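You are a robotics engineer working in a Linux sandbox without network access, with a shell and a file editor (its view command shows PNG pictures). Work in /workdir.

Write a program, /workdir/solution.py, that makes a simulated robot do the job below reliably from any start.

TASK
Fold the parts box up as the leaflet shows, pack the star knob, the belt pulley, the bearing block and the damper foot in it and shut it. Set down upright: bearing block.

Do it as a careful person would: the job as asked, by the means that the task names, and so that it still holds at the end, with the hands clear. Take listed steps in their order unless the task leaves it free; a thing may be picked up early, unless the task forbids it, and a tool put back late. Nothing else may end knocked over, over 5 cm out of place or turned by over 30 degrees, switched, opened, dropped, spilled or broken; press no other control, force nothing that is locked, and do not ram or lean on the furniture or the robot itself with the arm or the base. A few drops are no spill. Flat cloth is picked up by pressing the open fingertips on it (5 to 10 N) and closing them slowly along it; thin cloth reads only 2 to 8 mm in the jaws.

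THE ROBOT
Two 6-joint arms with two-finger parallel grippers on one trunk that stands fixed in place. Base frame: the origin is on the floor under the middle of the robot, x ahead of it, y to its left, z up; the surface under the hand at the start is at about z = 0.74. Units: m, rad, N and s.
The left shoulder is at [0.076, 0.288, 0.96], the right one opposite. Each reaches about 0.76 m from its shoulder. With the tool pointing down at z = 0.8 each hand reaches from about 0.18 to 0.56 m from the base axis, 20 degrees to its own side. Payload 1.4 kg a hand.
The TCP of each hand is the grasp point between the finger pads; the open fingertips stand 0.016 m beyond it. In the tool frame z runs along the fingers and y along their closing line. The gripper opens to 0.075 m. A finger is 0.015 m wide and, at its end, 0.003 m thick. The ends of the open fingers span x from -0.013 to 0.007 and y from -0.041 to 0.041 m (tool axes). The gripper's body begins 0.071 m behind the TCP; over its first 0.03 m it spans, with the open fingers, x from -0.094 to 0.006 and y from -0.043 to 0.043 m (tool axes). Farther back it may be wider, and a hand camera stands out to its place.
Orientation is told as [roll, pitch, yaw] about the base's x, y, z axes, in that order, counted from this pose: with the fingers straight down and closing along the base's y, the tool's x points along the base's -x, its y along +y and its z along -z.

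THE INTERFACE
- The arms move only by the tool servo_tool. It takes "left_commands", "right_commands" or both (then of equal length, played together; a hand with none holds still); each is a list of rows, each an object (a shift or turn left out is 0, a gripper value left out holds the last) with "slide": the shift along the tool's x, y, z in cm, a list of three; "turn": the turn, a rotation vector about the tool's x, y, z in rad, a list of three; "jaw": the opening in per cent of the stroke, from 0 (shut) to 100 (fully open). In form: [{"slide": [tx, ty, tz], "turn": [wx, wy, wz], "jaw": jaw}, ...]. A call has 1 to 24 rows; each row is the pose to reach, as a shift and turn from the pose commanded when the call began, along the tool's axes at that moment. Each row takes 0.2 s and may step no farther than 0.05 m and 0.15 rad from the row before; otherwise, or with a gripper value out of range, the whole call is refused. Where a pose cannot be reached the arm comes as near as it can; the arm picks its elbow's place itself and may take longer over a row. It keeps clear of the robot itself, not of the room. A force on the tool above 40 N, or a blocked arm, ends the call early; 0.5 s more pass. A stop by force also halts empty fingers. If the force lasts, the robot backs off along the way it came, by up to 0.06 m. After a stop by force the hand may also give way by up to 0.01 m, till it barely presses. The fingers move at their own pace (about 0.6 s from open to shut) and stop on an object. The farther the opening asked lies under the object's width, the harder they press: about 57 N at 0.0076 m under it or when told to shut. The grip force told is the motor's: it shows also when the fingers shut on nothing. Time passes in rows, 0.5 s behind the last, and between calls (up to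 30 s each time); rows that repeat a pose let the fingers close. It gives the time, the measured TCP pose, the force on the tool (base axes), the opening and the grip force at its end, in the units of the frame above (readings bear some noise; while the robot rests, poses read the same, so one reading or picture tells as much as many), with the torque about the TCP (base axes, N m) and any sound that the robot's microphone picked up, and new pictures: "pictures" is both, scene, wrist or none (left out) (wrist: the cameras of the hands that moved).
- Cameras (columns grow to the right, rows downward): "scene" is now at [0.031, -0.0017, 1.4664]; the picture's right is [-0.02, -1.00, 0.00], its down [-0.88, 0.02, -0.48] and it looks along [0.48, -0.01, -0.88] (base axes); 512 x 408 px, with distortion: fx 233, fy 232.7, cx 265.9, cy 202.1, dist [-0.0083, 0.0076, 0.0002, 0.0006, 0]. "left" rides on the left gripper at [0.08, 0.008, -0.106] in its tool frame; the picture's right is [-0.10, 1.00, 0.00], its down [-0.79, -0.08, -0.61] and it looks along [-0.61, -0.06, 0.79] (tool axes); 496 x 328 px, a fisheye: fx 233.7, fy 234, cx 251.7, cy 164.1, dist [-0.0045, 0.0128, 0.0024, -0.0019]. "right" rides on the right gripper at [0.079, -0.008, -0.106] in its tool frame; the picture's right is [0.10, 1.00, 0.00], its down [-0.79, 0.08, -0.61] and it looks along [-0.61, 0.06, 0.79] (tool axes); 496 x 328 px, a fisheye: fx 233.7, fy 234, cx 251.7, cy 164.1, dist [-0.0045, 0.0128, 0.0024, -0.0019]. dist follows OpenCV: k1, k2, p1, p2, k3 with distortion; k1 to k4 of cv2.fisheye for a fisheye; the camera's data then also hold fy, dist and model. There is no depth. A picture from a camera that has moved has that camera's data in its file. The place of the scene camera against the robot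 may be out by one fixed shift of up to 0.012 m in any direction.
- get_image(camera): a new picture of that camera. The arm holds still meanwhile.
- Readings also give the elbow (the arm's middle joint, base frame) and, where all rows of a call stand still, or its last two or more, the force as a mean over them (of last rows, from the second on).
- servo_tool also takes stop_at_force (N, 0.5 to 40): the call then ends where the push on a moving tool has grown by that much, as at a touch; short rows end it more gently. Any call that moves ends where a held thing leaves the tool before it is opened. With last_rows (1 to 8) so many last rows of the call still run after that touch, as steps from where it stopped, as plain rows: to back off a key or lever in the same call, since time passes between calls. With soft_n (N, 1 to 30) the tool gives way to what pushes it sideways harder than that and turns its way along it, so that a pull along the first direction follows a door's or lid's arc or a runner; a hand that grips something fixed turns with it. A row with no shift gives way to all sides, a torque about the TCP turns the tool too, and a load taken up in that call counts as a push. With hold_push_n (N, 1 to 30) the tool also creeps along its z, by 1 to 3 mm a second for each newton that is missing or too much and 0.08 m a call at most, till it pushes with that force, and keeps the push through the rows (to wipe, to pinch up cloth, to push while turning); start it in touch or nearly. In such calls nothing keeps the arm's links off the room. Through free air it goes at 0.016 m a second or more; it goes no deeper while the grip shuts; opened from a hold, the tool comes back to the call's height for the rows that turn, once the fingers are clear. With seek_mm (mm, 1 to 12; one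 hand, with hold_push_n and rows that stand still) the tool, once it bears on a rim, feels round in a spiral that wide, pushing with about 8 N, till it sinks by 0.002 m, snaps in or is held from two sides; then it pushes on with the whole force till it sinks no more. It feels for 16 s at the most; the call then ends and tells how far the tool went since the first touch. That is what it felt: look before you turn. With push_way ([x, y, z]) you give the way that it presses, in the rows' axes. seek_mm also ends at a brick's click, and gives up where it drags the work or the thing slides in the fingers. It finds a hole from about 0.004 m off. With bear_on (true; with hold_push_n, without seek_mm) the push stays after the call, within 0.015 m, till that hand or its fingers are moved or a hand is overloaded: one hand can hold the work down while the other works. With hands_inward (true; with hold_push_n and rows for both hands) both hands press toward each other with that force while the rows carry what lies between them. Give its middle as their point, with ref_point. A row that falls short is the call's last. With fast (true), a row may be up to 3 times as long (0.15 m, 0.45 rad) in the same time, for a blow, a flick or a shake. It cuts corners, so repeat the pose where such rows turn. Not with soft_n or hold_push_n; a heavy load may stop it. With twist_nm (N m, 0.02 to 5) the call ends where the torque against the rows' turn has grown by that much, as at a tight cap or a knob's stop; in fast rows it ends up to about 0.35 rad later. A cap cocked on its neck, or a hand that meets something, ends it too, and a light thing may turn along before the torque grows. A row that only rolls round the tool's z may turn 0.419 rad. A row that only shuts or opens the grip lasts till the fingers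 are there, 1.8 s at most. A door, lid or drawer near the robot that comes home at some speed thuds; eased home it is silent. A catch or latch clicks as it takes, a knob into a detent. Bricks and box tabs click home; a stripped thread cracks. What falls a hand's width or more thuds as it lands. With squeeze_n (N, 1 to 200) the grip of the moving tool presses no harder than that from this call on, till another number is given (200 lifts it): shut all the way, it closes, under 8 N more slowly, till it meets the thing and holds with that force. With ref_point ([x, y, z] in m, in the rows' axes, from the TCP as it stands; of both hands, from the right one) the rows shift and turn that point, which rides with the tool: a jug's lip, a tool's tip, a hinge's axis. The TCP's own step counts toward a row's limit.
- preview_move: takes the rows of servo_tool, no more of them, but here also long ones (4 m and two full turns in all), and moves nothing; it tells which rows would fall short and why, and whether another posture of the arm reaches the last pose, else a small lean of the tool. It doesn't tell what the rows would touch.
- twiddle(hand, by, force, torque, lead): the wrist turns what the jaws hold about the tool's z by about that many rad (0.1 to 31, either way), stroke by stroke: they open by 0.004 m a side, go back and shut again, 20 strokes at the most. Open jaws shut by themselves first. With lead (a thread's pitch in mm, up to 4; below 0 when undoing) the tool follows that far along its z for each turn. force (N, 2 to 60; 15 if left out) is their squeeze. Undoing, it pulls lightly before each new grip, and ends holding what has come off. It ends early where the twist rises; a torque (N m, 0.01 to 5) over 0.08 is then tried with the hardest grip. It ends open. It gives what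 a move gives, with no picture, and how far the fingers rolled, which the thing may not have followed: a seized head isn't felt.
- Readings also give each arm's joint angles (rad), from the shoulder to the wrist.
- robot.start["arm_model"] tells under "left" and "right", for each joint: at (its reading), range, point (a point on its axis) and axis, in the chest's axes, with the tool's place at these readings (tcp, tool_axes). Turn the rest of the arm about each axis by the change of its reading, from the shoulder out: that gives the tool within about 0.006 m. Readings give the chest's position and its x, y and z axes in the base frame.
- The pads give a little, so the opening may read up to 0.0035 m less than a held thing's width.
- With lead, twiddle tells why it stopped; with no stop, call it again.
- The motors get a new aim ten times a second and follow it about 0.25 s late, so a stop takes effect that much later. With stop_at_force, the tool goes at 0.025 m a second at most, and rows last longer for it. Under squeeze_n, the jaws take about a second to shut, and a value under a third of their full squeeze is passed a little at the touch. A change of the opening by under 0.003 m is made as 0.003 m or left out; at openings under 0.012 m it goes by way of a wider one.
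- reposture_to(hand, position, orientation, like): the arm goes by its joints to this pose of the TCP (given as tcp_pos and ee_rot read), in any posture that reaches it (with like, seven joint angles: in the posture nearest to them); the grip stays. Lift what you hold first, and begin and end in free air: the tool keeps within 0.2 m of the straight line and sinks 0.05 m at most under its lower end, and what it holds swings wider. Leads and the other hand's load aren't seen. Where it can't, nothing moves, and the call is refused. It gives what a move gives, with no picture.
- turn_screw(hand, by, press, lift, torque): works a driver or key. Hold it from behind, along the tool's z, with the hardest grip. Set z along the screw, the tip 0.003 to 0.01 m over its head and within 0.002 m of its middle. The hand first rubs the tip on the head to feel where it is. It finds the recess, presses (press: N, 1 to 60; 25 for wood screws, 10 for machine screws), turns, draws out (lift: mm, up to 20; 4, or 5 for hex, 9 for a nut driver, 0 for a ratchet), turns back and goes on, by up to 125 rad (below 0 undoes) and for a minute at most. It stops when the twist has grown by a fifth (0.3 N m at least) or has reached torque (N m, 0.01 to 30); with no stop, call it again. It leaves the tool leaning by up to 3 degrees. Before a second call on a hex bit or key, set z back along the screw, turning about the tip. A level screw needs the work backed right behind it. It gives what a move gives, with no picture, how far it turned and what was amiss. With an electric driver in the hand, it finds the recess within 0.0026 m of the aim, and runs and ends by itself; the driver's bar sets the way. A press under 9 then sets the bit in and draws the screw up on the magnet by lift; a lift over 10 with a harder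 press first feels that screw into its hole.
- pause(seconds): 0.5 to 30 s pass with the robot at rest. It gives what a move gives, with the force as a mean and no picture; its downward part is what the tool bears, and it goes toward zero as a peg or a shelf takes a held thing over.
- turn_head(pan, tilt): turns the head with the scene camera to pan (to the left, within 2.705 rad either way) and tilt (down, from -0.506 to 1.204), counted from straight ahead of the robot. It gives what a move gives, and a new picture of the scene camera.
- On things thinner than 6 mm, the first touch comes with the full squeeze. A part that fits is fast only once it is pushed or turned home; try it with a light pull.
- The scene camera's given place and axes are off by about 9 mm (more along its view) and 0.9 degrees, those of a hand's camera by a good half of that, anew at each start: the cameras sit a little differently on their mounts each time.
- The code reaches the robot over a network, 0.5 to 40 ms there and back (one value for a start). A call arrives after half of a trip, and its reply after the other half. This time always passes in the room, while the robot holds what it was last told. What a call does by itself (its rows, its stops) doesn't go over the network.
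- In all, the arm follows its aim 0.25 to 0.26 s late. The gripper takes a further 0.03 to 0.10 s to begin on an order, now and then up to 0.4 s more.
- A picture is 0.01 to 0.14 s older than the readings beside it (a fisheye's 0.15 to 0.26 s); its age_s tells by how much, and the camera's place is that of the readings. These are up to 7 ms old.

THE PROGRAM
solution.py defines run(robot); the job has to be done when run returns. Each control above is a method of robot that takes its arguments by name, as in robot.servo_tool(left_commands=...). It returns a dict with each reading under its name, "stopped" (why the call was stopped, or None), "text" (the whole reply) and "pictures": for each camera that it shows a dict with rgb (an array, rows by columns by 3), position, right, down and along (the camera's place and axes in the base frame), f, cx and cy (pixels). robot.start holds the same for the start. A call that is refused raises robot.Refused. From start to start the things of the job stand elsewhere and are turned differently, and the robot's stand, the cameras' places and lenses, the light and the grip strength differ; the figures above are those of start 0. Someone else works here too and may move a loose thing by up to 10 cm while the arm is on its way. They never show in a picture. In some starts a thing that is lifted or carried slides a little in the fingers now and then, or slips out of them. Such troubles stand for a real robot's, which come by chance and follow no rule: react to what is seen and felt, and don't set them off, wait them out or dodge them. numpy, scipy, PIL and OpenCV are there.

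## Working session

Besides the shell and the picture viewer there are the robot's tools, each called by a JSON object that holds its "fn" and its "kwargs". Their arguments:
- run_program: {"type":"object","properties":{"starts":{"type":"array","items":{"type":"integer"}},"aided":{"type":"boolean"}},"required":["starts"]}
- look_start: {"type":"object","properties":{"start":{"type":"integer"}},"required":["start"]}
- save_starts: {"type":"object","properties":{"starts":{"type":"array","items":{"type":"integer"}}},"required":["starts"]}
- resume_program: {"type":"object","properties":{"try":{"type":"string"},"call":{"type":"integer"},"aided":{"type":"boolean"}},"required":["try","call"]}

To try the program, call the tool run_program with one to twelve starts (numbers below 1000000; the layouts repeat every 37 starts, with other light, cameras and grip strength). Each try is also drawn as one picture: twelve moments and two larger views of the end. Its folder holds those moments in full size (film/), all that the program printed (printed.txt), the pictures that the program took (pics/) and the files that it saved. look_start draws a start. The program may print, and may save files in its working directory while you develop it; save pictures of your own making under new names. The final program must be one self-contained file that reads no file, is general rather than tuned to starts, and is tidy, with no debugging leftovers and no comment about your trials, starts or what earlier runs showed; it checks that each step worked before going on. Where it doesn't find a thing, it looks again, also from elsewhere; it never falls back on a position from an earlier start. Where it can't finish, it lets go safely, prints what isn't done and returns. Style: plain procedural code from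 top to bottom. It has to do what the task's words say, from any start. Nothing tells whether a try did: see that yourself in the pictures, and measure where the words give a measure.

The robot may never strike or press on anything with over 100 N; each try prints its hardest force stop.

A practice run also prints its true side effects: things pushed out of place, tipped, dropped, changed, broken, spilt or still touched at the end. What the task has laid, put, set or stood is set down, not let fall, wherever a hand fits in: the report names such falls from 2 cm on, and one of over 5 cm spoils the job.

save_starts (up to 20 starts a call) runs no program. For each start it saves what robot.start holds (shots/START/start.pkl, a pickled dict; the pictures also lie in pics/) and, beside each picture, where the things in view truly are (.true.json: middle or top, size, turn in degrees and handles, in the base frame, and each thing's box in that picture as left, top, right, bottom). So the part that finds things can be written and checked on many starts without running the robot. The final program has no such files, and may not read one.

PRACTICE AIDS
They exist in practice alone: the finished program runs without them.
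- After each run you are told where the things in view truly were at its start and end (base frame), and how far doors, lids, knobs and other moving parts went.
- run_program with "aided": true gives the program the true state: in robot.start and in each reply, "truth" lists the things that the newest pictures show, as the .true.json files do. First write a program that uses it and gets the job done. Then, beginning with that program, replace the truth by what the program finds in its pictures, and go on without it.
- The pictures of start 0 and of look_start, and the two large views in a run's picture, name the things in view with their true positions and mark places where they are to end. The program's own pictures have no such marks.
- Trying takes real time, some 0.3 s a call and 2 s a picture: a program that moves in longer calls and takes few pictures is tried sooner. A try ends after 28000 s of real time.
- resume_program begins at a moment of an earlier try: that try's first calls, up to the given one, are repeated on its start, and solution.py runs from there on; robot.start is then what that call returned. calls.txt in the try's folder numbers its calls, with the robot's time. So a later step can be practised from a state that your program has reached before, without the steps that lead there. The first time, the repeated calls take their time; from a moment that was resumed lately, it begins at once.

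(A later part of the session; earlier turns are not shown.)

```bash
cd /workdir; cat src/10_motion.py src/50_hands.py src/55_look.py
```

```text
import numpy as np
import cv2
from scipy.ndimage import gaussian_filter1d
from scipy.optimize import least_squares
from scipy.spatial.transform import Rotation as Rot

SIDE = {'left': 1, 'right': -1}
OTHER = {'left': 'right', 'right': 'left'}
SHOULDER = {'left': np.array([60.0, 300, 960]), 'right': np.array([60.0, -300, 960])}
TABLE = 740.0
DOWN = np.diag([-1.0, 1.0, -1.0])
LIMITS = np.array([[-2.583, 3.019], [-1.535, 2.059], [0.035, 3.054], [-1.535, 1.535], [0.035, 3.106], [-2.059, 2.059]])
STIFFNESS = np.array([270.0, 330, 280, 20, 22, 10])
FRICTION = np.radians([0.05, 0.2, 0.12, 0.25, 0.29, 0.29])
NO_LOAD = np.zeros(6)
STAY = (None, None, None, None)
S = {}


class Trouble(Exception):
    """A step could not be brought about."""


class Halted(Trouble):
    """The robot ended a move early."""


# ---------------------------------------------------------------- geometry

def vec(*a):
    return np.array(a, float)


def norm(v):
    return np.linalg.norm(v, axis=-1)


def unit(v):
    return np.asarray(v, float) / norm(v)[..., None]


def sin(a):
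    return np.sin(np.radians(a))


def cos(a):
    return np.cos(np.radians(a))


def wrap(a):
    return (a + 180) % 360 - 180


def rx(a):
    return np.array([[1, 0, 0], [0, cos(a), -sin(a)], [0, sin(a), cos(a)]])


def ry(a):
    return np.array([[cos(a), 0, sin(a)], [0, 1, 0], [-sin(a), 0, cos(a)]])


def rz(a):
    return np.array([[cos(a), -sin(a), 0], [sin(a), cos(a), 0], [0, 0, 1]])


def turn(v):
    return cv2.Rodrigues(np.asarray(v, float))[0]


def turn_of(R):
    return Rot.from_matrix(R).as_rotvec()


# ---------------------------------------------------------------- arms

def pose_for(hand, q):
    """Tool pose for joint angles (rad)."""
    s, d = SIDE[hand], np.degrees(q)
    base, pitch = rz(-s * d[0]), d[1] + d[2] + d[3]
    wrist = vec(20, 0, 0) + ry(d[1]) @ vec(0, 0, 264) + ry(d[1] + d[2]) @ vec(-60, 0, 245) + ry(pitch) @ vec(0, 0, 74)
    R = base @ ry(pitch) @ rx(s * (90 - d[4])) @ rz(-s * d[5])
    return SHOULDER[hand] + base @ wrist + R @ vec(44, 0, 166.3), R


def joints_for(hand, p, R):
    """Joint angles for a tool pose, and their least distance from a limit (below 0: out of reach)."""
    s = SIDE[hand]
    w = p - R @ vec(44, 0, 166.3) - SHOULDER[hand]
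    az = np.arctan2(w[1], w[0])
    L = rz(-np.degrees(az)) @ R
    z = L[:, 2]
    ph = np.arctan2(z[0], z[2]) % (2 * np.pi)
    a, b = np.hypot(w[0], w[1]) - 20 - 74 * np.sin(ph), w[2] - 74 * np.cos(ph)
    l1, l2, d = 264, np.hypot(245, 60), np.hypot(a, b)
    e = np.arccos(np.clip((d * d - l1 * l1 - l2 * l2) / (2 * l1 * l2), -1, 1))
    q2 = np.arctan2(a, b) - np.arctan2(l2 * np.sin(e), l1 + l2 * np.cos(e))
    q3 = e + np.arctan2(60, 245)
    x0 = vec(np.cos(ph), 0, -np.sin(ph))
    q = vec(-s * az, q2, q3, ph - q2 - q3, np.arccos(np.clip(-s * z[1], -1, 1)), s * np.arctan2(L[:, 1] @ x0, L[:, 0] @ x0))
    return q, min((q - LIMITS[:, 0]).min(), (LIMITS[:, 1] - q).min(), (l1 + l2 - d) / 170)


def true_pose(hand, q, cal):
    """Where the tool really is when the motors read q; cal holds joint offsets and a shift of the arm's foot."""
    p, R = pose_for(hand, q + np.radians(cal[:6]))
    return p + cal[6:9], R


def motor_joints(hand, p, R):
    """What the motors have to read so that the tool really is at p, R, and the least distance from a limit."""
    cal = S['cal'][hand]
    q, room = joints_for(hand, p - cal[6:9], R)
    q = q - np.radians(cal[:6])
    return q, min((q - LIMITS[:, 0]).min(), (LIMITS[:, 1] - q).min(), room + 0.05)


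def give(hand, q, load):
    """How far the soft joints yield when the tool exerts a load (force in N, torque about the TCP in N mm)."""
    if not load.any():
        return np.zeros(6)
    p, R = pose_for(hand, q)
    moved = [pose_for(hand, q + step) for step in np.eye(6) * 1e-4]
    return vec(*[np.r_[a - p, (A @ R.T)[[2, 0, 1], [1, 2, 0]]] @ load for a, A in moved]) * 10 / STIFFNESS


def call(name, **args):
    try:
        reply = getattr(S['robot'], name)(**args)
    except S['robot'].Refused as refusal:
        raise Halted('a move was refused: %s' % refusal)
    if 'left_tcp_pos' in reply:
        S['read'] = reply
    S['reply'] = reply
    S['heard'] += str(reply.get('heard') or '')
    return reply


def read_pose(hand):
    r = S['read']
    return vec(*r[hand + '_tcp_pos']) * 1000, Rot.from_euler('xyz', r[hand + '_ee_rot']).as_matrix() @ DOWN


def read_joints(hand):
    return joints_for(hand, *read_pose(hand))[0]


def where(hand):
    return true_pose(hand, read_joints(hand), S['cal'][hand])


def aim(hand):
    return true_pose(hand, S['aim'][hand], S['cal'][hand])


def gap(hand):
    return S['read'][hand + '_finger_gap'] * 1000


def force(hand):
    return vec(*S['read'][hand + '_wrist_force'])


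def rest_at(hand, q):
    S['aim'][hand], S['sent'][hand], S['load'][hand], S['trim'][hand] = q, pose_for(hand, q), np.zeros(6), np.zeros(6)


def begin(robot):
    S.clear()
    S.update(robot=robot, reply=robot.start, read=robot.start, views=[], places=[], folds={}, heard='')
    S.update({key: {} for key in ('aim', 'sent', 'load', 'trim', 'lag', 'jaw', 'cal', 'tips')})
    for hand in SIDE:
        rest_at(hand, read_joints(hand))
        S['jaw'][hand], S['cal'][hand], S['tips'][hand], S['lag'][hand] = gap(hand), np.zeros(15), [], np.zeros(6)
    for hand in SIDE:
        anchor(hand)


def anchor(hand):
    """In free air: command the hand's aim outright, so that later shifts count from a known pose."""
    q = S['aim'][hand]
    p, R = pose_for(hand, q)
    call('reposture_to', hand=hand, position=(p / 1000).tolist(), orientation=Rot.from_matrix(R @ DOWN).as_euler('xyz').tolist())
    rest_at(hand, q)


def command(hand, p, R, opening, load):
    """The pose to send so that the tool, in spite of friction and softness, is at p, R and exerts the load."""
    q = motor_joints(hand, p, R)[0]
    S['lag'][hand] = np.clip(S['lag'][hand] + q - S['aim'][hand], -FRICTION, FRICTION)
    S['aim'][hand], S['jaw'][hand], S['load'][hand] = q, opening, load
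    return (*pose_for(hand, q + give(hand, q, load) + S['lag'][hand] + S['trim'][hand]), opening)


def move(left=None, right=None, step=30, **options):
    """Play lists of poses (position, rotation, opening, load; None: unchanged); pose i of both lists is reached together."""
    ways = {h: w for h, w in (('left', left), ('right', right)) if w}
    rows = {h: [] for h in ways}
    last = {h: (*aim(h), S['jaw'][h], S['load'][h]) for h in ways}
    for i in range(max(len(w) for w in ways.values())):
        goal = {h: [old if new is None else new for new, old in zip(w[min(i, len(w) - 1)], last[h])] for h, w in ways.items()}
        n = 1
        for h in ways:
            (p0, R0, _, f0), (p1, R1, _, f1) = last[h], goal[h]
            far, angle, load = norm(p1 - p0), norm(turn_of(R0.T @ R1)), norm(f1[:3] - f0[:3])
            n = max(n, int(np.ceil(max(far / step, (far + 5 * load) / 42, (angle + 0.015 * load) / 0.125) - 1e-3)))
        for h in ways:
            (p0, R0, j0, f0), (p1, R1, j1, f1) = last[h], goal[h]
            w = turn_of(R0.T @ R1)
            rows[h] += [(p0 + (p1 - p0) * t, R0 @ turn(w * t), j0 + (j1 - j0) * t, f0 + (f1 - f0) * t) for t in np.arange(1, n + 1) / n]
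        last = goal
    for first in range(0, len(next(iter(rows.values()))), 24):
        args = dict(options)
        for h in ways:
            p0, R0 = S['sent'][h]
            part = [command(h, *row) for row in rows[h][first:first + 24]]
            args[h + '_commands'] = [{'slide': (R0.T @ (p - p0) / 10).tolist(), 'turn': turn_of(R0.T @ R).tolist(),
                                      'jaw': float(np.clip(j / 0.75, 0, 100))} for p, R, j in part]
            S['sent'][h] = part[-1][:2]
        reply = call('servo_tool', **args)
        halted = [h for h in SIDE if reply['stopped'] or h + ' hand out of reach' in reply['text']]
        for h in halted:
            rest_at(h, read_joints(h))
        if halted:
            S['adrift'] = True
            raise Halted(reply['stopped'] or 'a pose was out of reach')


def go(hand, *way, **options):
    move(**{hand: list(way)}, **options)


def settle(*hands, **options):
    """In free air: take out what the joints still lack of their aim."""
    for hand in hands:
        S['trim'][hand] = np.clip(S['trim'][hand] + S['aim'][hand] - read_joints(hand), -0.015, 0.015)
    move(**{hand: [STAY] for hand in hands}, **options)


# ---------------------------------------------------------------- hands at the box
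# A pose is (position, rotation, opening, load). Turns R are told in the box frame, counted from straight down:
# rz(90) has the camera toward the front, rx(+) tilts the hand toward the front and ry(+) toward the right.

HAND = {1: 'right', -1: 'left'}
MIRROR = np.diag([-1.0, 1.0, 1.0])
FINGER = np.array([(6 - u * (13 + h), v * (2.6 + 0.27 * h), 16 - h)
                   for h in np.arange(0, 72, 1.5) for u in np.linspace(0, 1, 8) for v in (0, 1)])
BODY = np.array([(x, y, z) for x in (-97, 10) for y in (-62, 62) for z in (-50, -95)] + [(102, 0, -100), (102, 0, -132), (0, 45, 10), (0, -45, 10)])


def here():
    return box_frame(S['places'][-1])


def sided(s, R):
    """A turn for the right hand (s = 1), or its mirror image for the left one (s = -1)."""
    return R if s > 0 else MIRROR @ R @ MIRROR @ rz(180)


def lean(toward, by, yaw):
    return rz(toward) @ ry(by) @ rz(yaw - toward)


def blend(R0, R1, share):
    return R0 @ turn(turn_of(R0.T @ R1) * np.clip(share, 0, 1))


def corner(R, y=0):
    """The lower corner of a fingertip."""
    return min(((6, y, 16), (-7, y, 16)), key=lambda at: (R @ DOWN @ at)[2])


def pose(point, R, at=(0, 0, 16), jaw=None, push=(0, 0, 0)):
    """The pose that has the tool's point `at` on a point of the box frame and pushes there."""
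    c, B = here()
    R, F = B @ R @ DOWN, B @ vec(*push)
    return c + B @ vec(*point) - R @ vec(*at), R, jaw, np.r_[F, np.cross(R @ vec(*at), F)]


def shifted(p, by, jaw=None):
    """A pose moved along the box's axes, without its load."""
    return p[0] + here()[1] @ vec(*by), p[1], p[2] if jaw is None else jaw, NO_LOAD


def backed(p, by, jaw=None):
    """A pose drawn back along the fingers, without its load."""
    return p[0] - p[1][:, 2] * by, p[1], p[2] if jaw is None else jaw, NO_LOAD


def pitched(p, angle, up=0):
    """A pose carried along when the box is tipped forward about its front crease."""
    c, B = here()
    pivot, W = c + B @ vec(0, -72, 0), B @ rx(angle) @ B.T
    return pivot + W @ (p[0] - pivot) + UP * up, W @ p[1], p[2], p[3]


def spot(name, folds, x, y, z=0):
    R, t = frames(folds)[name]
    return t + R @ vec(x, y, z)


def finger_points(opening, fingers=(-1, 1)):
    return np.vstack([(FINGER + [0, opening / 2, 0]) * [1, s, 1] for s in fingers])


def against(name, folds, at, R, opening=0, finger=0, push=0, off=0):
    """The pose at which a finger (0: both) just bears on a panel's outer face, with its tip over the point `at` of the blank."""
    Rp, t = frames(folds)[name]
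    tip = vec(0, finger * opening / 2, 16)
    points = (finger_points(opening, [finger] if finger else [-1, 1]) - tip) @ (R @ DOWN).T @ Rp + vec(*at, 0)
    outline = np.array(PANELS[name][3], float)[[0, 1, 10, 11] if name == 'inner' else slice(None)]
    way, d = unit(np.roll(outline, -1, 0) - outline), points[:, None, :2] - outline
    depth = points[(way[:, 0] * d[..., 1] - way[:, 1] * d[..., 0] > 0).all(1), 2].max()
    return pose(t + Rp @ vec(*at, -depth - off), R, tip, opening, Rp[:, 2] * push)


def pinch(name, folds, at, heading, flip, opening=0):
    """The pose that has a panel between the pads, the fingers pointing along it in the direction heading of the blank."""
    Rp, t = frames(folds)[name]
    z, y = vec(cos(heading), sin(heading), 0), UP * flip
    return pose(t + Rp @ vec(*at, 1.5), Rp @ np.stack([np.cross(y, z), y, z], 1) @ DOWN, (0, 0, 0), opening)


def two_tips(a, b, push_a, push_b, pitch):
    """The pose with one fingertip on a and the other on b, each pushing, and the camera toward the front."""
    c, B = here()
    y, opening = unit(b - a), norm(b - a)
    z = unit(np.cross(y, vec(0, cos(pitch), sin(pitch))))
    R = B @ np.stack([np.cross(y, z), y, z], 1)
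    load = sum(np.r_[B @ F, np.cross(R @ vec(0, s * opening / 2, 16), B @ F)] for F, s in ((push_a, -1), (push_b, 1)))
    return c + B @ (a + b) / 2 - R[:, 2] * 16, R, opening, load


def on_map(layer, points):
    return sample(layer, (points[..., 1::-1] - [MAP_Y[0, 0], MAP_X[0, 0]]) / CELL, edge=cv2.BORDER_REPLICATE)


def room(hand, poses):
    """How far the arm stays from its limits (rad) and the hand from the robot's plate, its shoulder and the leaflet's stand (dm)."""
    joints, margins = zip(*[motor_joints(hand, *p[:2]) for p in poses])
    body = np.array([p + BODY @ R.T for p, R in (pose_for(hand, q) for q in joints)])
    plate = norm(body - np.clip(body, [-300, -500, 785], [163, 500, 862])).min() - 8
    shoulder = norm((body - SHOULDER[hand])[..., :2]).min() - 85
    stand = on_map(S['stand'], body - (body[..., 2:] - TABLE) * [0.55, 0, 0]).min() if 'stand' in S else 99
    return min(*margins, plate / 100, shoulder / 100, stand / 100)


def easiest(hand, choices, poses_for):
    """The first choice that leaves the arm ample room at all its poses, or else the one that leaves the most."""
    return max(choices, key=lambda choice: min(room(hand, poses_for(choice)), 0.25))


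def jaws(squeeze=40, **openings):
    """Open or shut the fingers where the hands stand."""
    ways = {hand: [(*aim(hand), openings.get(hand), S['load'][hand])] + [STAY] * 3 for hand in SIDE}
    try:
        move(**{hand: ways[hand] for hand in openings}, squeeze_n=squeeze)
    except Halted as stop:
        if 'left the tool' not in str(stop):
            raise
        move(**{hand: way[:1] for hand, way in ways.items()})


def travel(over=0, **goals):
    """Through free air to the goals: straight, or if need be by way of a height over the table, turning as the joints would."""
    ways = {}
    for hand, (p1, R1, opening, _) in goals.items():
        p0, R0 = aim(hand)
        a, b = [easiest(hand, [vec(*p[:2], max(p[2], TABLE + over)) + unit(SHOULDER[hand] - p) * [k, k, 0] * (p[2] < TABLE + over) for k in (0, 10, 20)],
                        lambda c: [(c, R)]) for p, R in ((p0, R0), (p1, R1))]
        qa, qb = motor_joints(hand, a, R0)[0], motor_joints(hand, b, R1)[0]
        across = []
        for t in (0.2, 0.4, 0.6, 0.8):
            (swung, R), straight = true_pose(hand, qa + (qb - qa) * t, S['cal'][hand]), a + (b - a) * t
            swung[2] = max(swung[2], straight[2])
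            across.append(easiest(hand, [(straight + (swung - straight) * k, R, None, NO_LOAD) for k in (0, 0.5, 1)], lambda p: [p]))
        ways[hand] = [(a, R0, None, NO_LOAD), (a, R0, opening, NO_LOAD), *across, (b, R1, opening, NO_LOAD), (p1, R1, opening, NO_LOAD)]
    move(**ways, step=40)


def parked(hand):
    return vec(215, 470 * SIDE[hand], 960), rz(20 * SIDE[hand]) @ DOWN, None, NO_LOAD


def park(*hands):
    """Draw the hands back beside the robot; by the joints, where the direct way is barred."""
    try:
        travel(130, **{hand: parked(hand) for hand in hands})
    except Halted:
        let_go()
        for hand in hands:
            S['aim'][hand] = motor_joints(hand, *parked(hand)[:2])[0]
            anchor(hand)


def aside(hand):
    """Out of the other hand's way, and not far."""
    return vec(330, S['places'][-1][1] * 0.6 + SIDE[hand] * 320, 930), DOWN, None, NO_LOAD


# ---------------------------------------------------------------- looking

def watching(point, R, distance, opening=75):
    """The pose from which a hand's camera sees a point of the box frame, clear of the fingers."""
    return pose(point, R, vec(80, 0, -106) + vec(-0.38, 0, 0.925) * distance, opening)


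def look_pose(hand):
    s = -SIDE[hand]
    choices = [watching((15 * s, 0, 20), rx(t) @ ry(by * s) @ rz(90), 275) for t, by in ((0, 22), (8, 26), (12, 32), (16, 38))]
    return easiest(hand, choices, lambda p: [p])
```

```bash
cd /workdir; cat src/60_fold.py src/85_run.py src/90_dev.py
```

```text
# ---------------------------------------------------------------- folding the walls
# Card keeps about 0.6 of a bend that is held for some seconds, so each crease is bent well beyond its final angle.

TILTS = (0, 8, 16, 24, 31)


def fold(name):
    return S['folds'].get(name, 0)


def floor_hold(hand, x, y, R=None):
    """Poses for shut fingertips that hold the box down by its floor."""
    if R is None:
        R = easiest(hand, [rx(t) @ ry(-26 * SIDE[hand]) @ rz(90) for t in TILTS], lambda R: [pose((x, y, z), R) for z in (3, 75)])
    return lambda z=3, push=(0, 0, 0): pose((x, y, z), R, corner(R), 0, push)


def edge_finger(s, R):
    """Poses for the inner fingertip at a side's edge: on an arc about a hinge, pushing toward the hinge and along the arc."""
    def arc(a, radius, inward=0, along=0, hinge=86.5, up=0):
        point = (s * (hinge + radius * cos(a) + 1.5 * sin(a)), 0, 1.5 + radius * sin(a) - 1.5 * cos(a) + up)
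        return pose(point, R, corner(R, -15 * s), 30, (-s * (inward * cos(a) + along * sin(a)), 0, along * cos(a) - inward * sin(a)))
    return arc


def crease_side(s, attempt):
    """Pin a side wall to the table and lift the blank by its opposite edge, so that the wall stays a little raised.

    A flat edge is taken along by friction, the hand turning with it; a raised one lets the finger under.
    """
    hand, other, pin = HAND[-s], HAND[s], floor_hold(HAND[s], 101 * s, 0)
    flat = fold(hand + ' side') < 8
    radius, push = (216, 9 + 2 * attempt) if flat else (205, 0.5)

    def finger(tilt, a):
        return edge_finger(-s, rz(8 * s) @ rx(tilt) @ ry(-s * (15 - 0.85 * a if flat else 35)) @ rz(90))

    tilt = easiest(hand, (6, 14, 22), lambda t: [finger(t, a)(a, 216, hinge=-86.5) for a in (0, 38)])
    arc = finger(tilt, 0)
    travel(70, **{other: pin(15), hand: arc(0, 52, up=12)})
    settle(hand)
    go(other, pin(), pin(push=(0, 0, -20)), step=10)
    go(hand, *([arc(0, 49), arc(0, 49, 0, -2), arc(0, 42, 4, -2), arc(0, 42, push, -2)] if flat else [arc(0, 51, up=3), arc(0, 38, up=3)]), step=5)
    move(**{other: [pin(push=(-0.4 * s * push, 0, -22))], hand: [arc(0, radius, push, -7 * flat, -86.5, 3 - 3 * flat)]})
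    go(hand, *[finger(tilt, a)(a, radius, push, 1, -86.5) for a in (1, 10, 20, 29, 38)], step=20)
    call('pause', seconds=4)
    go(hand, *[finger(tilt, a)(a, radius, push * a / 30, 0, -86.5) for a in (30, 20, 12)], finger(tilt, 10)(10, 232, hinge=-86.5, up=25), step=15)
    go(other, pin(), pin(15), pin(60), step=10)
    S['folds'][other + ' side'] = 18


def fold_side(s, attempt):
    """Get a finger under a side wall's edge and bend the wall far in."""
    hand, other, name = HAND[s], HAND[-s], HAND[s] + ' side'
    straighten(flat_place())
    hold = floor_hold(other, 45 if s < 0 else -36, 0)
    tilt = easiest(hand, TILTS, lambda t: [pose((x * s, 0, z), rx(t) @ ry(by * s) @ rz(90), (0, -15 * s, 16))
                                           for x, z, by in ((120, 70, 35), (55, 20, 44))])
    arc = edge_finger(s, rx(tilt) @ ry(35 * s) @ rz(90))

    def over(a, push):
        return against(name, {name: a}, (s * 120.5, 0), rx(tilt) @ ry((35 + max(a - 85, 0) / 7) * s) @ rz(90), 30, -s, push)

    top = 158 + (np.clip(1.5 * (89 - fold(name)), 0, 10) if fold(name) > 70 else 0)
    travel(85, **{other: hold(10), hand: arc(0, 52, up=12)})
    go(other, hold(), hold(push=(0, 0, -22)), step=10)
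    go(hand, arc(0, 50, up=3), arc(0, 38, 2, up=3), arc(15, 38, 3, 2), arc(30, 36, 2, 3), step=6)
    go(hand, *[arc(a, 33, 0, 4) for a in range(45, 80, 10)], *[over(a, 4) for a in range(85, 136, 10)], over(147, 10), over(top, 12), STAY, step=8)
    call('pause', seconds=6)
    go(hand, *[over(a, 0) for a in range(145, 80, -15)], arc(0, 34, up=70), step=12)
    go(other, hold(), hold(70))
    S['folds'].update({name: 89, hand + ' front ear': -20, hand + ' back ear': -20})


def sweep_ear(hand, name, at_angle):
    """Bend an ear far in with the shut fingertips; at_angle(angle, push, off) gives their pose."""
    first, top = fold(name) - 14, 149 + (np.clip(85 - fold(name), 0, 8) if fold(name) > 65 else 0)
    travel(100, **{hand: at_angle(first, 0, 10)})
    go(hand, *[at_angle(a, 1, 0) for a in np.linspace(first, top, int((top - first) / 8) + 2)], step=10)
    call('pause', seconds=6)
    go(hand, *[at_angle(a, 0, 0) for a in np.linspace(top, 72, 6)], shifted(at_angle(72, 0, 2), (0, 0, 65)), step=15)
    S['folds'][name] = 84


def fold_front_ear(s, attempt):
    hand, other, name = HAND[s], HAND[-s], HAND[s] + ' front ear'
    straighten(flat_place())
    hold = floor_hold(other, -28 * s, 25)

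    def turned(away, back):
        def at_angle(a, push, off):
            late = np.clip((a - 50) / 40, 0, 1)
            R = sided(s, lean(back - 20 - 0.3 * a, 30 - 8 * late, 55 - away))
            return against(name, {**S['folds'], name: a}, (s * (96 + 20 * late), -116.2 + 10 * late), R, 0, 0, push, off)
        return at_angle

    choices = [turned(*c) for c in ((0, 0), (0, 10), (10, 10), (-8, 0), (15, 18))[attempt:]]
    at_angle = easiest(hand, choices, lambda at: [at(a, 0, 0) for a in (0, 50, 90)])
    travel(85, **{other: hold(10), hand: shifted(at_angle(fold(name) - 14, 0, 10), (0, 0, 75))})
    go(other, hold(), hold(push=(0, 0, -15)), step=10)
    sweep_ear(hand, name, at_angle)
    go(other, hold(), hold(70))


def take_wall(hand, y, tilt, lean_out=0):
    """Grip the side wall on the hand's own side from above. Gives a function for the grip's pose."""
    s = -SIDE[hand]
    R = easiest(hand, [rx(tilt + more) @ ry(lean_out * s) @ rz(90) for more in (0, 6)], lambda R: [pose((86 * s, y, z), R) for z in (10, 60)])

    def grip(opening=0):
        return pose((86 * s, y, 25), R, (0, 0, 0), opening)

    travel(90, **{hand: backed(grip(26), 50)})
    settle(hand)
    go(hand, grip(26), step=15)
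    jaws(**{hand: 0})
    if not 0.5 < gap(hand) < 8:
        raise Trouble('the side wall is not between the fingers')
    return grip


def leave_wall(hand, grip):
    jaws(**{hand: 26})
    go(hand, backed(grip(26), 60))


def slide_box(hand, grip, goal):
    """Bring the box, held by a wall, to another place."""
    S['places'].append(goal)
    go(hand, shifted(grip(), (0, 0, 1)), grip(), step=15)


def straighten(goal):
    """If the box has slid off its work place, take it by the left wall and bring it back."""
    off = S['places'][-1] - goal
    if fold('left side') > 70 and (norm(off[:2]) > 16 or abs(wrap(off[2])) > 7):
        travel(right=aside('right'))
        grip = take_wall('left', 0, 5)
        slide_box('left', grip, goal)
        leave_wall('left', grip)
        look()


def crease_front(attempt):
    """Tip the box forward, so that the table bends the front wall up and a finger can get under it."""
    travel(right=aside('right'))
    grip = take_wall('left', -38, -15, 3)
    slide_box('left', grip, work_place('front'))
    top = 50 + 4 * attempt
    go('left', *[pitched(grip(), a, 3) for a in np.linspace(0, top, 5)], step=10)
    call('pause', seconds=3)
    go('left', *[pitched(grip(), a, 1) for a in np.linspace(top, 0, 6)], step=15)
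    leave_wall('left', grip)
    S['folds']['front'] = 22


def roll_front(attempt):
    """Raise the front wall, roll the inner wall over the ears and squeeze the two together."""
    straighten(work_place('front'))
    hold = floor_hold('left', -38, 32, lean(-158, 25, 43))
    x, out = easiest('right', ((20, 26), (30, 29)), lambda c: [pose((c[0], -68, z), ry(c[1]) @ rz(180)) for z in (5, 50)])
    leaning, upright = ry(out) @ lean(-90, 8, 180), ry(out) @ rz(180)

    def under(front, rim, inner, along, push=2):
        opening = np.clip(front * 0.6, 14, 46) if rim < 10 else 46
        return against('inner', {'front': front, 'rim': rim, 'inner': inner}, (x, -121.5 - along), leaning, opening, -1, push)

    def down(z, push):
        return pose((x, -68.2, z), upright, corner(upright), 46, push)

    travel(100, left=hold(10), right=pose((x, -174, 17), leaning, (0, -7, 16), 14))
    go('left', hold(), hold(push=(0, 0, -20)), step=10)
    go('right', pose((x, -71 - 90 * cos(fold('front')), 12), leaning, (0, -7, 16), 14), step=8)
    go('right', *[under(*key) for key in ((45, 6, 5, 27), (70, 8, 7, 30), (90, 8, 7, 33), (92, 15, 12, 33, 4), (92, 35, 13, 33, 4),
                                          (92, 55, 14, 33, 4), (91, 75, 15, 32, 4), (90, 92, 21, 30, 4), (90, 97, 35, 29, 4))], step=6)
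    S['folds'].update(front=90, rim=80, inner=100)
    go('right', down(17, (0, 0, -3)), down(3.5, (0, -2, -2)), STAY, step=4)
    for opening in (14, 8, 6, 10.5):
        jaws(200, right=opening)
    call('pause', seconds=2)
    jaws(200, right=24)
    move(right=[backed(down(3.5, (0, 0, 0)), 90, 24)], left=[hold(), hold(70), shifted(hold(70), (-50, 0, 30))])


def seat_front(attempt):
    """Press the rim until the inner wall's tabs click into the floor."""
    x = (0, 45, -45)[attempt % 3]
    R = easiest('right', [rx(t) @ ry(10 + t) @ rz(90) for t in (0, 5, 10, 15, 20)], lambda R: [pose((x, -68, z), R) for z in (45, 80)])

    def press(z, push=0):
        return pose((x, -68, z), R, jaw=0, push=(0, 0, -push))

    travel(left=aside('left'))
    travel(80, right=press(56))
    settle('right')
    go('right', press(47), press(46, 10), press(46, 20), press(46, 28), STAY, STAY, press(47), press(80), step=10)
    S['folds'].update(front=90, rim=90, inner=90)


def fold_back_ear(s, attempt):
    hand, other, name = HAND[s], HAND[-s], HAND[s] + ' back ear'
    turns = [rx(t) @ turn(np.radians([25, 28, 0] if s > 0 else [3, -15, 0])) @ rz(78) for t in TILTS]
    travel(**{hand: aside(hand)})
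    grip = take_wall(other, -30, 10) if s > 0 else take_wall(other, -15, 30)
    slide_box(other, grip, work_place('lid'))
    R = easiest(hand, turns, lambda R: [pose((x * s, y, z), R) for x, y in ((108, 105), (70, 110)) for z in (20, 80)])
    sweep_ear(hand, name, lambda a, push, off: against(name, {**S['folds'], name: a}, (108 * s, 106.2), R, 0, 0, push, off))
    travel(**{hand: aside(hand)})
    leave_wall(other, grip)


# ---------------------------------------------------------------- folding the lid

def wing_grip(s, folds, opening=0):
    heading = 70 if s > 0 else np.interp(S['places'][-1][1], (100, 200), (68, 55))
    return pinch(HAND[s] + ' wing', folds, (105 * s, 200), -90 - s * heading, s, opening)


def flap_grip(folds, opening=0):
    return pinch('flap', folds, (-42, 270), -56, -1, opening)


K = {'heading': {1: 72, -1: 68}, 'fork': (32, 46, 60), 'wall': (-30, 10), 'top': {1: 112, -1: 112}}


def raise_lid():
    """The left hand tips the box a little; the right one forks the right wing, raises back wall and lid, and grips the wing."""
    travel(right=aside('right'))
    grip = take_wall('left', *K['wall'])
    slide_box('left', grip, work_place('lid'))
    start, end = turn(np.radians([*K['fork'][:2], 0])) @ rz(K['fork'][2]), here()[1].T @ wing_grip(1, {'back': 90})[1] @ DOWN

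    def fork(tip, angle, off=0):
        late = (angle / 90) ** 2
        R = rx(-tip) @ blend(start, end, late)
        return pitched(against('right wing', {'back': angle}, (96 - 8 * late, 182 + 15 * late), R, 60 - 40 * late, -1, min(angle / 10, 1.5), off), tip)

    go('left', pitched(grip(), 18), step=15)
    travel(120, right=shifted(fork(18, 0, 6), (45, 0, 0)))
    go('right', fork(18, 0, 6), step=15)
    steps = ((18, 0), (18, 8), (9, 20), (0, 34), (0, 45), (0, 60), (0, 70), (0, 80), (0, 90))
    S['folds'].update(back=90)
    move(left=[pitched(grip(), tip) for tip, _ in steps], right=[fork(*key) for key in steps], step=15)
    go('right', wing_grip(1, S['folds'], 14))
    jaws(right=0)
    if not 0.5 < gap('right') < 8:
        raise Trouble('the right wing is not between the fingers')
    steps = np.linspace(S['places'][-1], work_place('wings'), 4)[1:]
    for place in steps:
        S['places'].append(place)
        move(left=[grip()], right=[wing_grip(1, S['folds'])], step=15)
    leave_wall('left', grip)
    go('left', shifted(backed(grip(), 60), (-70, -10, 20), 34))


def swing_wing(s):
    hand, name, top = HAND[s], HAND[s] + ' wing', K['top'][s]
    go(hand, *[wing_grip(s, {'back': 90, name: a}) for a in np.linspace(0, top, 10)], STAY, step=15)
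    call('pause', seconds=5)
    go(hand, *[wing_grip(s, {'back': 90, name: a}) for a in np.linspace(top, 62, 5)], step=15)
    S['folds'][name] = 62


def take_edge(hand, grip, what):
    """Come at a panel from its free edge and grip it."""
    travel(backed(grip, 45)[0][2] - TABLE, **{hand: backed(grip, 45, 34)})
    settle(hand)
    go(hand, backed(grip, 0, 34), step=15)
    jaws(**{hand: 0})
    if not 0.5 < gap(hand) < 8:
        raise Trouble(what + ' is not between the fingers')


def fold_lid(attempt):
    """Raise the lid and crease its wings and its flap."""
    raise_lid()
    take_edge('left', wing_grip(-1, S['folds']), 'the left wing')
    swing_wing(-1)
    swing_wing(1)
    jaws(left=22)
    go('left', backed(wing_grip(-1, S['folds'], 22), 45))
    take_edge('left', flap_grip({'back': 84, 'lid': 6}), 'the flap')
    jaws(right=22)
    go('right', backed(wing_grip(1, S['folds'], 22), 45))
    travel(right=aside('right'))
    S['folds'].update(back=52)
    go('left', *[flap_grip({'back': 84 - 32 * t, 'lid': 6 - 6 * t, 'flap': 112 * t}) for t in np.linspace(0, 1, 10)], STAY, step=15)
    call('pause', seconds=5)
    go('left', flap_grip({'back': 52, 'flap': 90}), flap_grip({'back': 50, 'flap': 65}), step=15)
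    S['folds'].update(back=48, flap=63)
    jaws(left=30)
    go('left', backed(flap_grip({'back': 50, 'flap': 65}, 30), 50))


def work_place(stage):
    """Where the box is to stand: as far right as the things there allow, and far enough from the table's edge."""
    least, over_edge, beside = {'flat': (402, 100, 160), 'front': (432, 112, 122), 'lid': (372, 80, 132),
                                'wings': (372, 60, 120), 'shut': (385, 80, 104)}[stage]
    y = max(S['taken'] + beside, 70)
    least += np.interp(y, (150, 250), (16, 0)) * (stage == 'flat')
    return vec(max(least, S['edge'] + over_edge), y, -90 + (min(8 + y / 16, 17) if stage == 'wings' else 0))


# ---------------------------------------------------------------- the job

def let_go():
    """Open whichever hand holds something, draw both back and up, and start afresh from where they then are."""
    for _ in range(3):
        for hand in SIDE:
            rest_at(hand, read_joints(hand))
        try:
            jaws(**{hand: min(gap(hand) + 18, 75) if S['read'][hand + '_grasp_force'] > 3 and gap(hand) > 1 else gap(hand) for hand in SIDE})
            backs = {hand: backed((*aim(hand), None), 20) for hand in SIDE if aim(hand)[0][2] < TABLE + 200}
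            if backs:
                move(**{hand: [p, (p[0] + unit(UP - p[1][:, 2]) * 55, None, None, None)] for hand, p in backs.items()}, step=15)
            break
        except Halted:
            continue
    for hand in SIDE:
        anchor(hand)


def bring_about(what, action, done, will_do=None, tries=3):
    """Do a step and look at the result; do it again while it has not worked."""
    for attempt in range(tries):
        if done():
            return
        try:
            action(attempt)
        except Trouble as trouble:
            print('%s: %s' % (what, trouble))
            let_go()
        look()
    if not (will_do or done)():
        raise Trouble(what + ' did not come about')


def fold_walls():
    for s in (1, -1):
        name = HAND[s] + ' side'
        bring_about(name + "'s crease", lambda attempt: crease_side(s, attempt), lambda: fold(name) > 8, tries=4)
    for s in (-1, 1):
        name = HAND[s] + ' side'
        bring_about(name, lambda attempt: fold_side(s, attempt), lambda: fold(name) > 86.5, lambda: fold(name) > 80)
    for s in (1, -1):
        name = HAND[s] + ' front ear'
        bring_about(name, lambda attempt: fold_front_ear(s, attempt), lambda: fold(name) > 76, lambda: fold(name) > 65)
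    bring_about('front crease', crease_front, lambda: fold('front') > 14)
    bring_about('front wall', roll_front, lambda: fold('rim') + fold('inner') > 165)
    bring_about('tabs', seat_front, lambda: S['heard'].count('click') >= 2, lambda: fold('rim') > 82)
    for s in (-1, 1):
        name = HAND[s] + ' back ear'
        bring_about(name, lambda attempt: fold_back_ear(s, attempt), lambda: fold(name) > 78, lambda: fold(name) > 65)


# ---- dev only
import pickle
np.set_printoptions(precision=1, suppress=True, linewidth=170)
SHORT={'parts box '+k:v for k,v in {'right side':'RS','left side':'LS','right front ear':'RFE','left front ear':'LFE','right back ear':'RBE','left back ear':'LBE','front wall':'FW','wall top':'WT','inner wall':'IW','back wall':'BW','lid':'LID','lid flap':'FL','left lid wing':'LW','right lid wing':'RW'}.items()}
MINE={'RS':'right side','LS':'left side','RFE':'right front ear','LFE':'left front ear','RBE':'right back ear','LBE':'left back ear','FW':'front','WT':'rim','IW':'inner','BW':'back','LID':'lid','FL':'flap','LW':'left wing','RW':'right wing'}
def T():
    return {t['name']:t for t in S['reply'].get('truth',[])}
def tb(Tr):
    b=Tr['parts box']; a=np.radians(b['yaw'])
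    ys=[(np.arctan2(t['axis'][1],t['axis'][0])-a+np.pi/4)%(np.pi/2)-np.pi/4 for n,t in Tr.items() if SHORT.get(n) in('RS','LS','FW','BW','WT','IW')]
    return vec(b['centre'][0]*1000,b['centre'][1]*1000,np.degrees(a+(np.mean(ys) if ys else 0)))
def tf(Tr):
    return {MINE[v]:Tr[k]['now'] for k,v in SHORT.items() if k in Tr}
def ts(only=None):
    t=T(); b=t.get('parts box')
    s=f"[{b['centre'][0]*1000:.0f} {b['centre'][1]*1000:.0f} {b['yaw']:.0f}"+(f" z{b['centre'][2]*1000:.0f} t{b['tilt']}" if b['tilt'] else '')+'] ' if b else ''
    return s+' '.join(f"{v}{t[k]['now']:.0f}" for k,v in SHORT.items() if k in t and abs(t[k]['now'])>0.4 and (only is None or v in only))
def hs(h):
    p,R=where(h); a,A=aim(h); B=rz(S['places'][-1][2])
    return f"{h[0]} e{B.T@(p-a)} F{np.round(B.T@force(h)).astype(int)} g{gap(h):.0f}"
def log(tag,*hands,only=None):
    print(tag,*[hs(h) for h in hands],ts(only),S['reply'].get('heard') or '')
```

```bash
cd /workdir; cat exp/r0.py exp/r1.py exp/s2.py tools/b.sh tools/t.sh tools/ed.py; cat src/80_shut.py
```

```text
REC=[]; _call=call; _bring=bring_about; _drag=drag_blank; _sight=sight_blank
DEV={'pics':False,'split':24}; TR=open('trace.txt','w')
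def call(name,**a):
    import sys
    S['calls']=S.get('calls',0)+1
    if DEV['pics'] and name=='servo_tool' and 'pictures' not in a: a['pictures']='wrist'
    r=_call(name,**a)
    if name=='turn_head': REC.append(dict(tag='scene',pic=r['pictures']['scene'],truth=T(),calls=S['calls']))
    f=sys._getframe(1); names=[]
    while f and len(names)<2:
        if f.f_code.co_name not in('move','go','play'): names.append(f.f_code.co_name+(':%d'%(f.f_lineno-f.f_code.co_firstlineno) if f.f_code.co_name not in('travel','jaws','settle','snap') else ''))
        f=f.f_back
    if S['places']:
        c,B=here(); hh=[h for h in SIDE if h+'_commands' in a]; Tr=T(); fo=tf(Tr); inv={v:k for k,v in MINE.items()}; old=S.setdefault('traced',{})
        ch=' '.join(f'{inv[k]}{v:.0f}' for k,v in fo.items() if abs(v-old.get(k,0))>1.5); old.update({k:v for k,v in fo.items() if abs(v-old.get(k,0))>1.5})
        i3=lambda v:','.join('%.0f'%x for x in v).replace('-0,','0,')
        tip=lambda p:p[0]+p[1][:,2]*16
        d=''
        if 'parts box' in Tr and 'err' in S:
            d=tb(Tr)+S['err']-S['places'][-1]; d[2]=wrap(d[2]); d[:2]=B[:2,:2].T@d[:2]; t=Tr['parts box']['tilt']; d=(f'box d{i3(d)}' if abs(d).max()>1.5 else '')+(f' t{t}' if t else '')
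        print(S['calls'],names[0] if ':' in names[0] else names[0]+'<'+names[1],*[f"{h[0].upper()}[{i3(B.T@(tip(aim(h))-c))}] e{i3(B.T@(tip(where(h))-tip(aim(h))))} F{i3(B.T@force(h))} g{gap(h):.0f}" for h in hh],ch,d,r.get('heard') or '',
              'STOP '+r['stopped'][:70] if r.get('stopped') else '','REACH '+r['text'][r['text'].index('out of reach')-30:][:200] if 'out of reach' in r.get('text','') else '',file=TR,flush=True)
    return r
import inspect
exec(open('/workdir/src/10_motion.py').read().split('def move(')[1].split('def go(')[0].join(['def move(','']).replace(', 24):',", DEV['split']):").replace('first + 24',"first + DEV['split']"))
def slim(v): return {**v,'pic':{k:x for k,x in v['pic'].items() if k not in('light','free')}}
def state(): return pickle.loads(pickle.dumps({k:v for k,v in S.items() if k not in('robot','reply','read','views','tips')}))
def dump(): pickle.dump(REC,open('rec.pkl','wb'))
def look():
    travel(**{h:look_pose(h) for h in SIDE})
    if S.pop('adrift',0): anchor('left'); anchor('right')
    views=snap(*SIDE); Tr=T(); before=state()
    if 'err' not in S: S['err']=S['places'][-1]-tb(Tr); S['err'][2]=wrap(S['err'][2]); print('err',S['err'],'edge',round(S['edge']),'taken',round(S['taken']))
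    if 'parts box' in Tr: S['places'].append(tb(Tr)+S['err'])
    S['folds'].update(tf(Tr))
    REC.append(dict(tag=S.get('step'),views=[slim(v) for v in views],truth=Tr,before=before,state=state(),calls=S['calls']))
    old=before.get('shown',{}); new={k:round(v) for k,v in tf(Tr).items() if abs(v-old.get(k,0))>3.5}; S['shown']={**old,**new}
    inv={v:k for k,v in MINE.items()}; d=S['places'][-1]-before['places'][-1]
    print(f"{S['calls']}:"+' '.join(f'{inv[k]}{v}' for k,v in new.items())+(f' d{np.round(d).astype(int)}' if abs(d).max()>4 else ''),end='; ')
def bring_about(what,*a,**k):
    S['step']=what; _bring(what,*a,**k)
def sight_blank(hand,number):
    n=len(S['views']); ok=_sight(hand,number)
    if not ok: print('miss',hand[0],number,end='; ')
    if ok and S.get('dragged') is not None and 'parts box' in T():
        d=tb(T())-S.pop('dragged'); d[2]=wrap(d[2]); print('drag',np.round(d).astype(int),end='; ')
    return ok
def drag_blank(path):
    _drag(path); S['dragged']=S['places'][-1].copy()
def restore(robot,run,calls):
    r=[r for r in pickle.load(open(f'/workdir/runs/{run}/rec.pkl','rb')) if r['calls']==calls and 'state' in r][0]
    S.clear(); S.update(r['state'],robot=robot,reply=robot.start,read=robot.start,views=[],tips={h:[] for h in SIDE})
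def guarded(job):
    try: job()
    except Exception as e:
        import traceback; print('FAIL',S.get('calls'),repr(e)[:150],[(f.name,f.lineno) for f in traceback.extract_tb(e.__traceback__)][-4:])
    dump()
def run(robot):
    def job():
        begin(robot); locate_blank(); place_blank(); look(); fold_walls()
        S['step']='lid'; fold_lid(0); look()
    guarded(job)
def run(robot):
    restore(robot,'075_start2',74)
    guarded(fold_walls)
#!/bin/bash
cd /workdir; f=""; for x in "$@"; do f="$f exp/$x.py"; done; cat src/*.py $f > solution.py; python -m py_compile solution.py
#!/bin/bash
cd /workdir; echo "== $1"; awk -v a=$2 -v b=$3 '$1>=a && $1<=b' runs/$1/trace.txt | grep -v "anchor\|snap\|^right\|^left" | sed 's/  */ /g' | cut -c1-${4:-170}
def sub(f,a,b,n=1):
    f='/workdir/'+f; s=open(f).read(); assert a in s,(f,a); open(f,'w').write(s.replace(a,b,n))
def between(f,a,b,new):
    f='/workdir/'+f; s=open(f).read(); i=s.index(a); j=s.index(b,i+1) if b else len(s); open(f,'w').write(s[:i]+new+s[j:])


# ---------------------------------------------------------------- shutting

def lid_folds(angle, wings=60):
    """The folds with the lid turned by angle from lying flat behind the box (180: shut)."""
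    back = min(angle, 90)
    return {**S['folds'], 'back': back, 'lid': angle - back, 'left wing': wings, 'right wing': wings}


def astride(angle, wings, down=3, inward=0, ahead=6, up=0):
    """The left hand with one fingertip on the flap's root and the other on the left wing."""
    folds = lid_folds(angle, wings)
    on_top = spot('lid', folds, -50, 247.1) + [0, -ahead, up]
    return two_tips(on_top, spot('left wing', folds, -103.7, 212.8), vec(0, 0, -down), vec(inward, 0, 0), K['astride'])


def straddle(angle, wings, down=0, inward=0, off=0, along=90, x=56, wide=False):
    """The right hand with one fingertip on the lid and the other on the right wing, or wide of it."""
    folds = lid_folds(angle, wings)
    on_lid = spot('lid', folds, x, 114.8 + along, -off) + [0, 5, 0]
    outer = on_lid + [45, 0, -20] if wide else spot('right wing', folds, 103.7, 118.8 + along) + [0, 5, 0]
    return two_tips(outer, on_lid, vec(-inward, 0, 0), frames(folds)['lid'][0][:, 2] * down, np.interp(S['places'][-1][1], (120, 210), (8, 22)))


K.update(astride=5, straddle=8, rest=33)


def stand_lid():
    """The right hand holds the front wall; the left one pushes the lid over the vertical and pins it by the flap's root."""
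    low, high = turn(np.radians([21, -44, 0])) @ rz(115), rx(5) @ ry(-45) @ rz(90)
    R = ry(35) @ rz(180)

    def front(opening=0, down=0):
        return pose((42, -68.2, 29), R, corner(R), opening, (0, 0, -down))

    def behind(angle, x, along, opening, push, off=0):
        return against('lid', lid_folds(angle), (x, 114.8 + along), blend(low, high, (angle - 45) / 50), opening, -1, push, off)

    def on_flap(angle, along, down, up=0):
        return pose(spot('flap', lid_folds(angle), -54, 247.1 + along) + UP * up, high, (0, -30, 16), 60, (0, 0, -down))

    first = behind(fold('back') + fold('lid') - 10, -66, 55, 0, 0, 6)
    travel(100, right=backed(front(26), 45), left=shifted(first, (-60, 0, 0)))
    settle('right')
    go('right', front(26), step=12)
    jaws(right=0)
    if not 5 < gap('right') < 16:
        raise Trouble('the front wall is not between the fingers')
    move(right=[front(0, 5)], left=[first], step=15)
    settle('left')
    keys = ((55, -66, 60, 0, 2), (70, -64, 72, 0, 2), (85, -60, 92, 20, 2), (100, -56, 108, 50, 2), (112, -54, 120, 60, 1.5))
    S['folds'].update(back=90, lid=26)
    go('left', *[behind(*key) for key in keys], step=12)
    go('left', on_flap(113, 0, 0, 8), on_flap(113, 7, 0, 3), on_flap(116, 6, 3.5), step=12)
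    jaws(right=26)
    go('right', backed(front(26), 30), shifted(backed(front(), 30), (110, -10, 20)), step=20)


def wings_in():
    """Press both wings in beyond a right angle and lower the lid until they are between the side walls."""
    def play(*keys):
        move(left=[astride(angle, wings, left, inward, 4, up) for angle, wings, inward, left, up, _, _ in keys],
             right=[straddle(angle, wings - 3, right, inward * 0.85, off) for angle, wings, inward, _, _, right, off in keys], step=6)

    rest = min(fold('left wing'), fold('right wing'), 64)
    ready = straddle(122, rest - 15, off=8)
    move(left=[astride(118, rest - 15), astride(122, rest - 8)], right=[shifted(ready, (50, 10, 25)), ready], step=20)
    settle('right')
    play((122, rest, 0, 3, 0, 0, 6), (122, 80, 2, 3, 0, 0, 4), (123, 99, 4.5, 3, 0, 0, 2), (125, 99, 4.5, 2, 0, 1, 0), (127, 99, 4.5, 0, 9, 2, 0))
    S['folds'].update({'lid': 64, 'left wing': 90, 'right wing': 90})
    play((135, 99, 4.5, 0, 9, 2, 0), (143, 99, 4.5, 0, 9, 2, 0), (151, 97, 4, 0, 9, 2, 0))
    play((153, 80, 0, 0, 9, 2.5, 0), (154, 70, 0, 0, 9, 2.5, 0))


def flap_in():
    """The right hand bears on the lid while the left one pushes the flap behind the front wall; then the lid is pressed home."""
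    def bear(angle, push, off=0, along=42):
        return straddle(angle, 70, push, 0, off, along, 52, True)

    def tuck(y, z, push=0):
        R = rx(15) @ ry(-40)
        return pose((-5, y, z), R, (6, 2.6, 16), 0, (0, push, 0))

    left = (*aim('left'), None, NO_LOAD)
    move(left=[shifted(left, (-20, 0, 25)), shifted(left, (-40, -50, 30), 0)],
         right=[straddle(154, 70, 2.5, wide=True), bear(152, 2, along=36)], step=12)
    go('left', tuck(-105, 85), tuck(-100, 50), step=20)
    settle('left')
    go('right', bear(157, 7), step=5)
    go('left', tuck(-80, 49), tuck(-68, 49, 4), tuck(-57, 48, 6), step=5)
    go('right', bear(164, 11), bear(170, 12), step=3)
    S['folds'].update(lid=90, flap=90)
    go('left', tuck(-75, 52), tuck(-95, 70), step=8)
    go('right', bear(175, 14), bear(180, 18), STAY, step=4)
    call('pause', seconds=6)
    go('right', bear(180, 0), bear(180, 0, 60), step=10)


def shut_lid(attempt):
    stand_lid()
    wings_in()
    flap_in()
```

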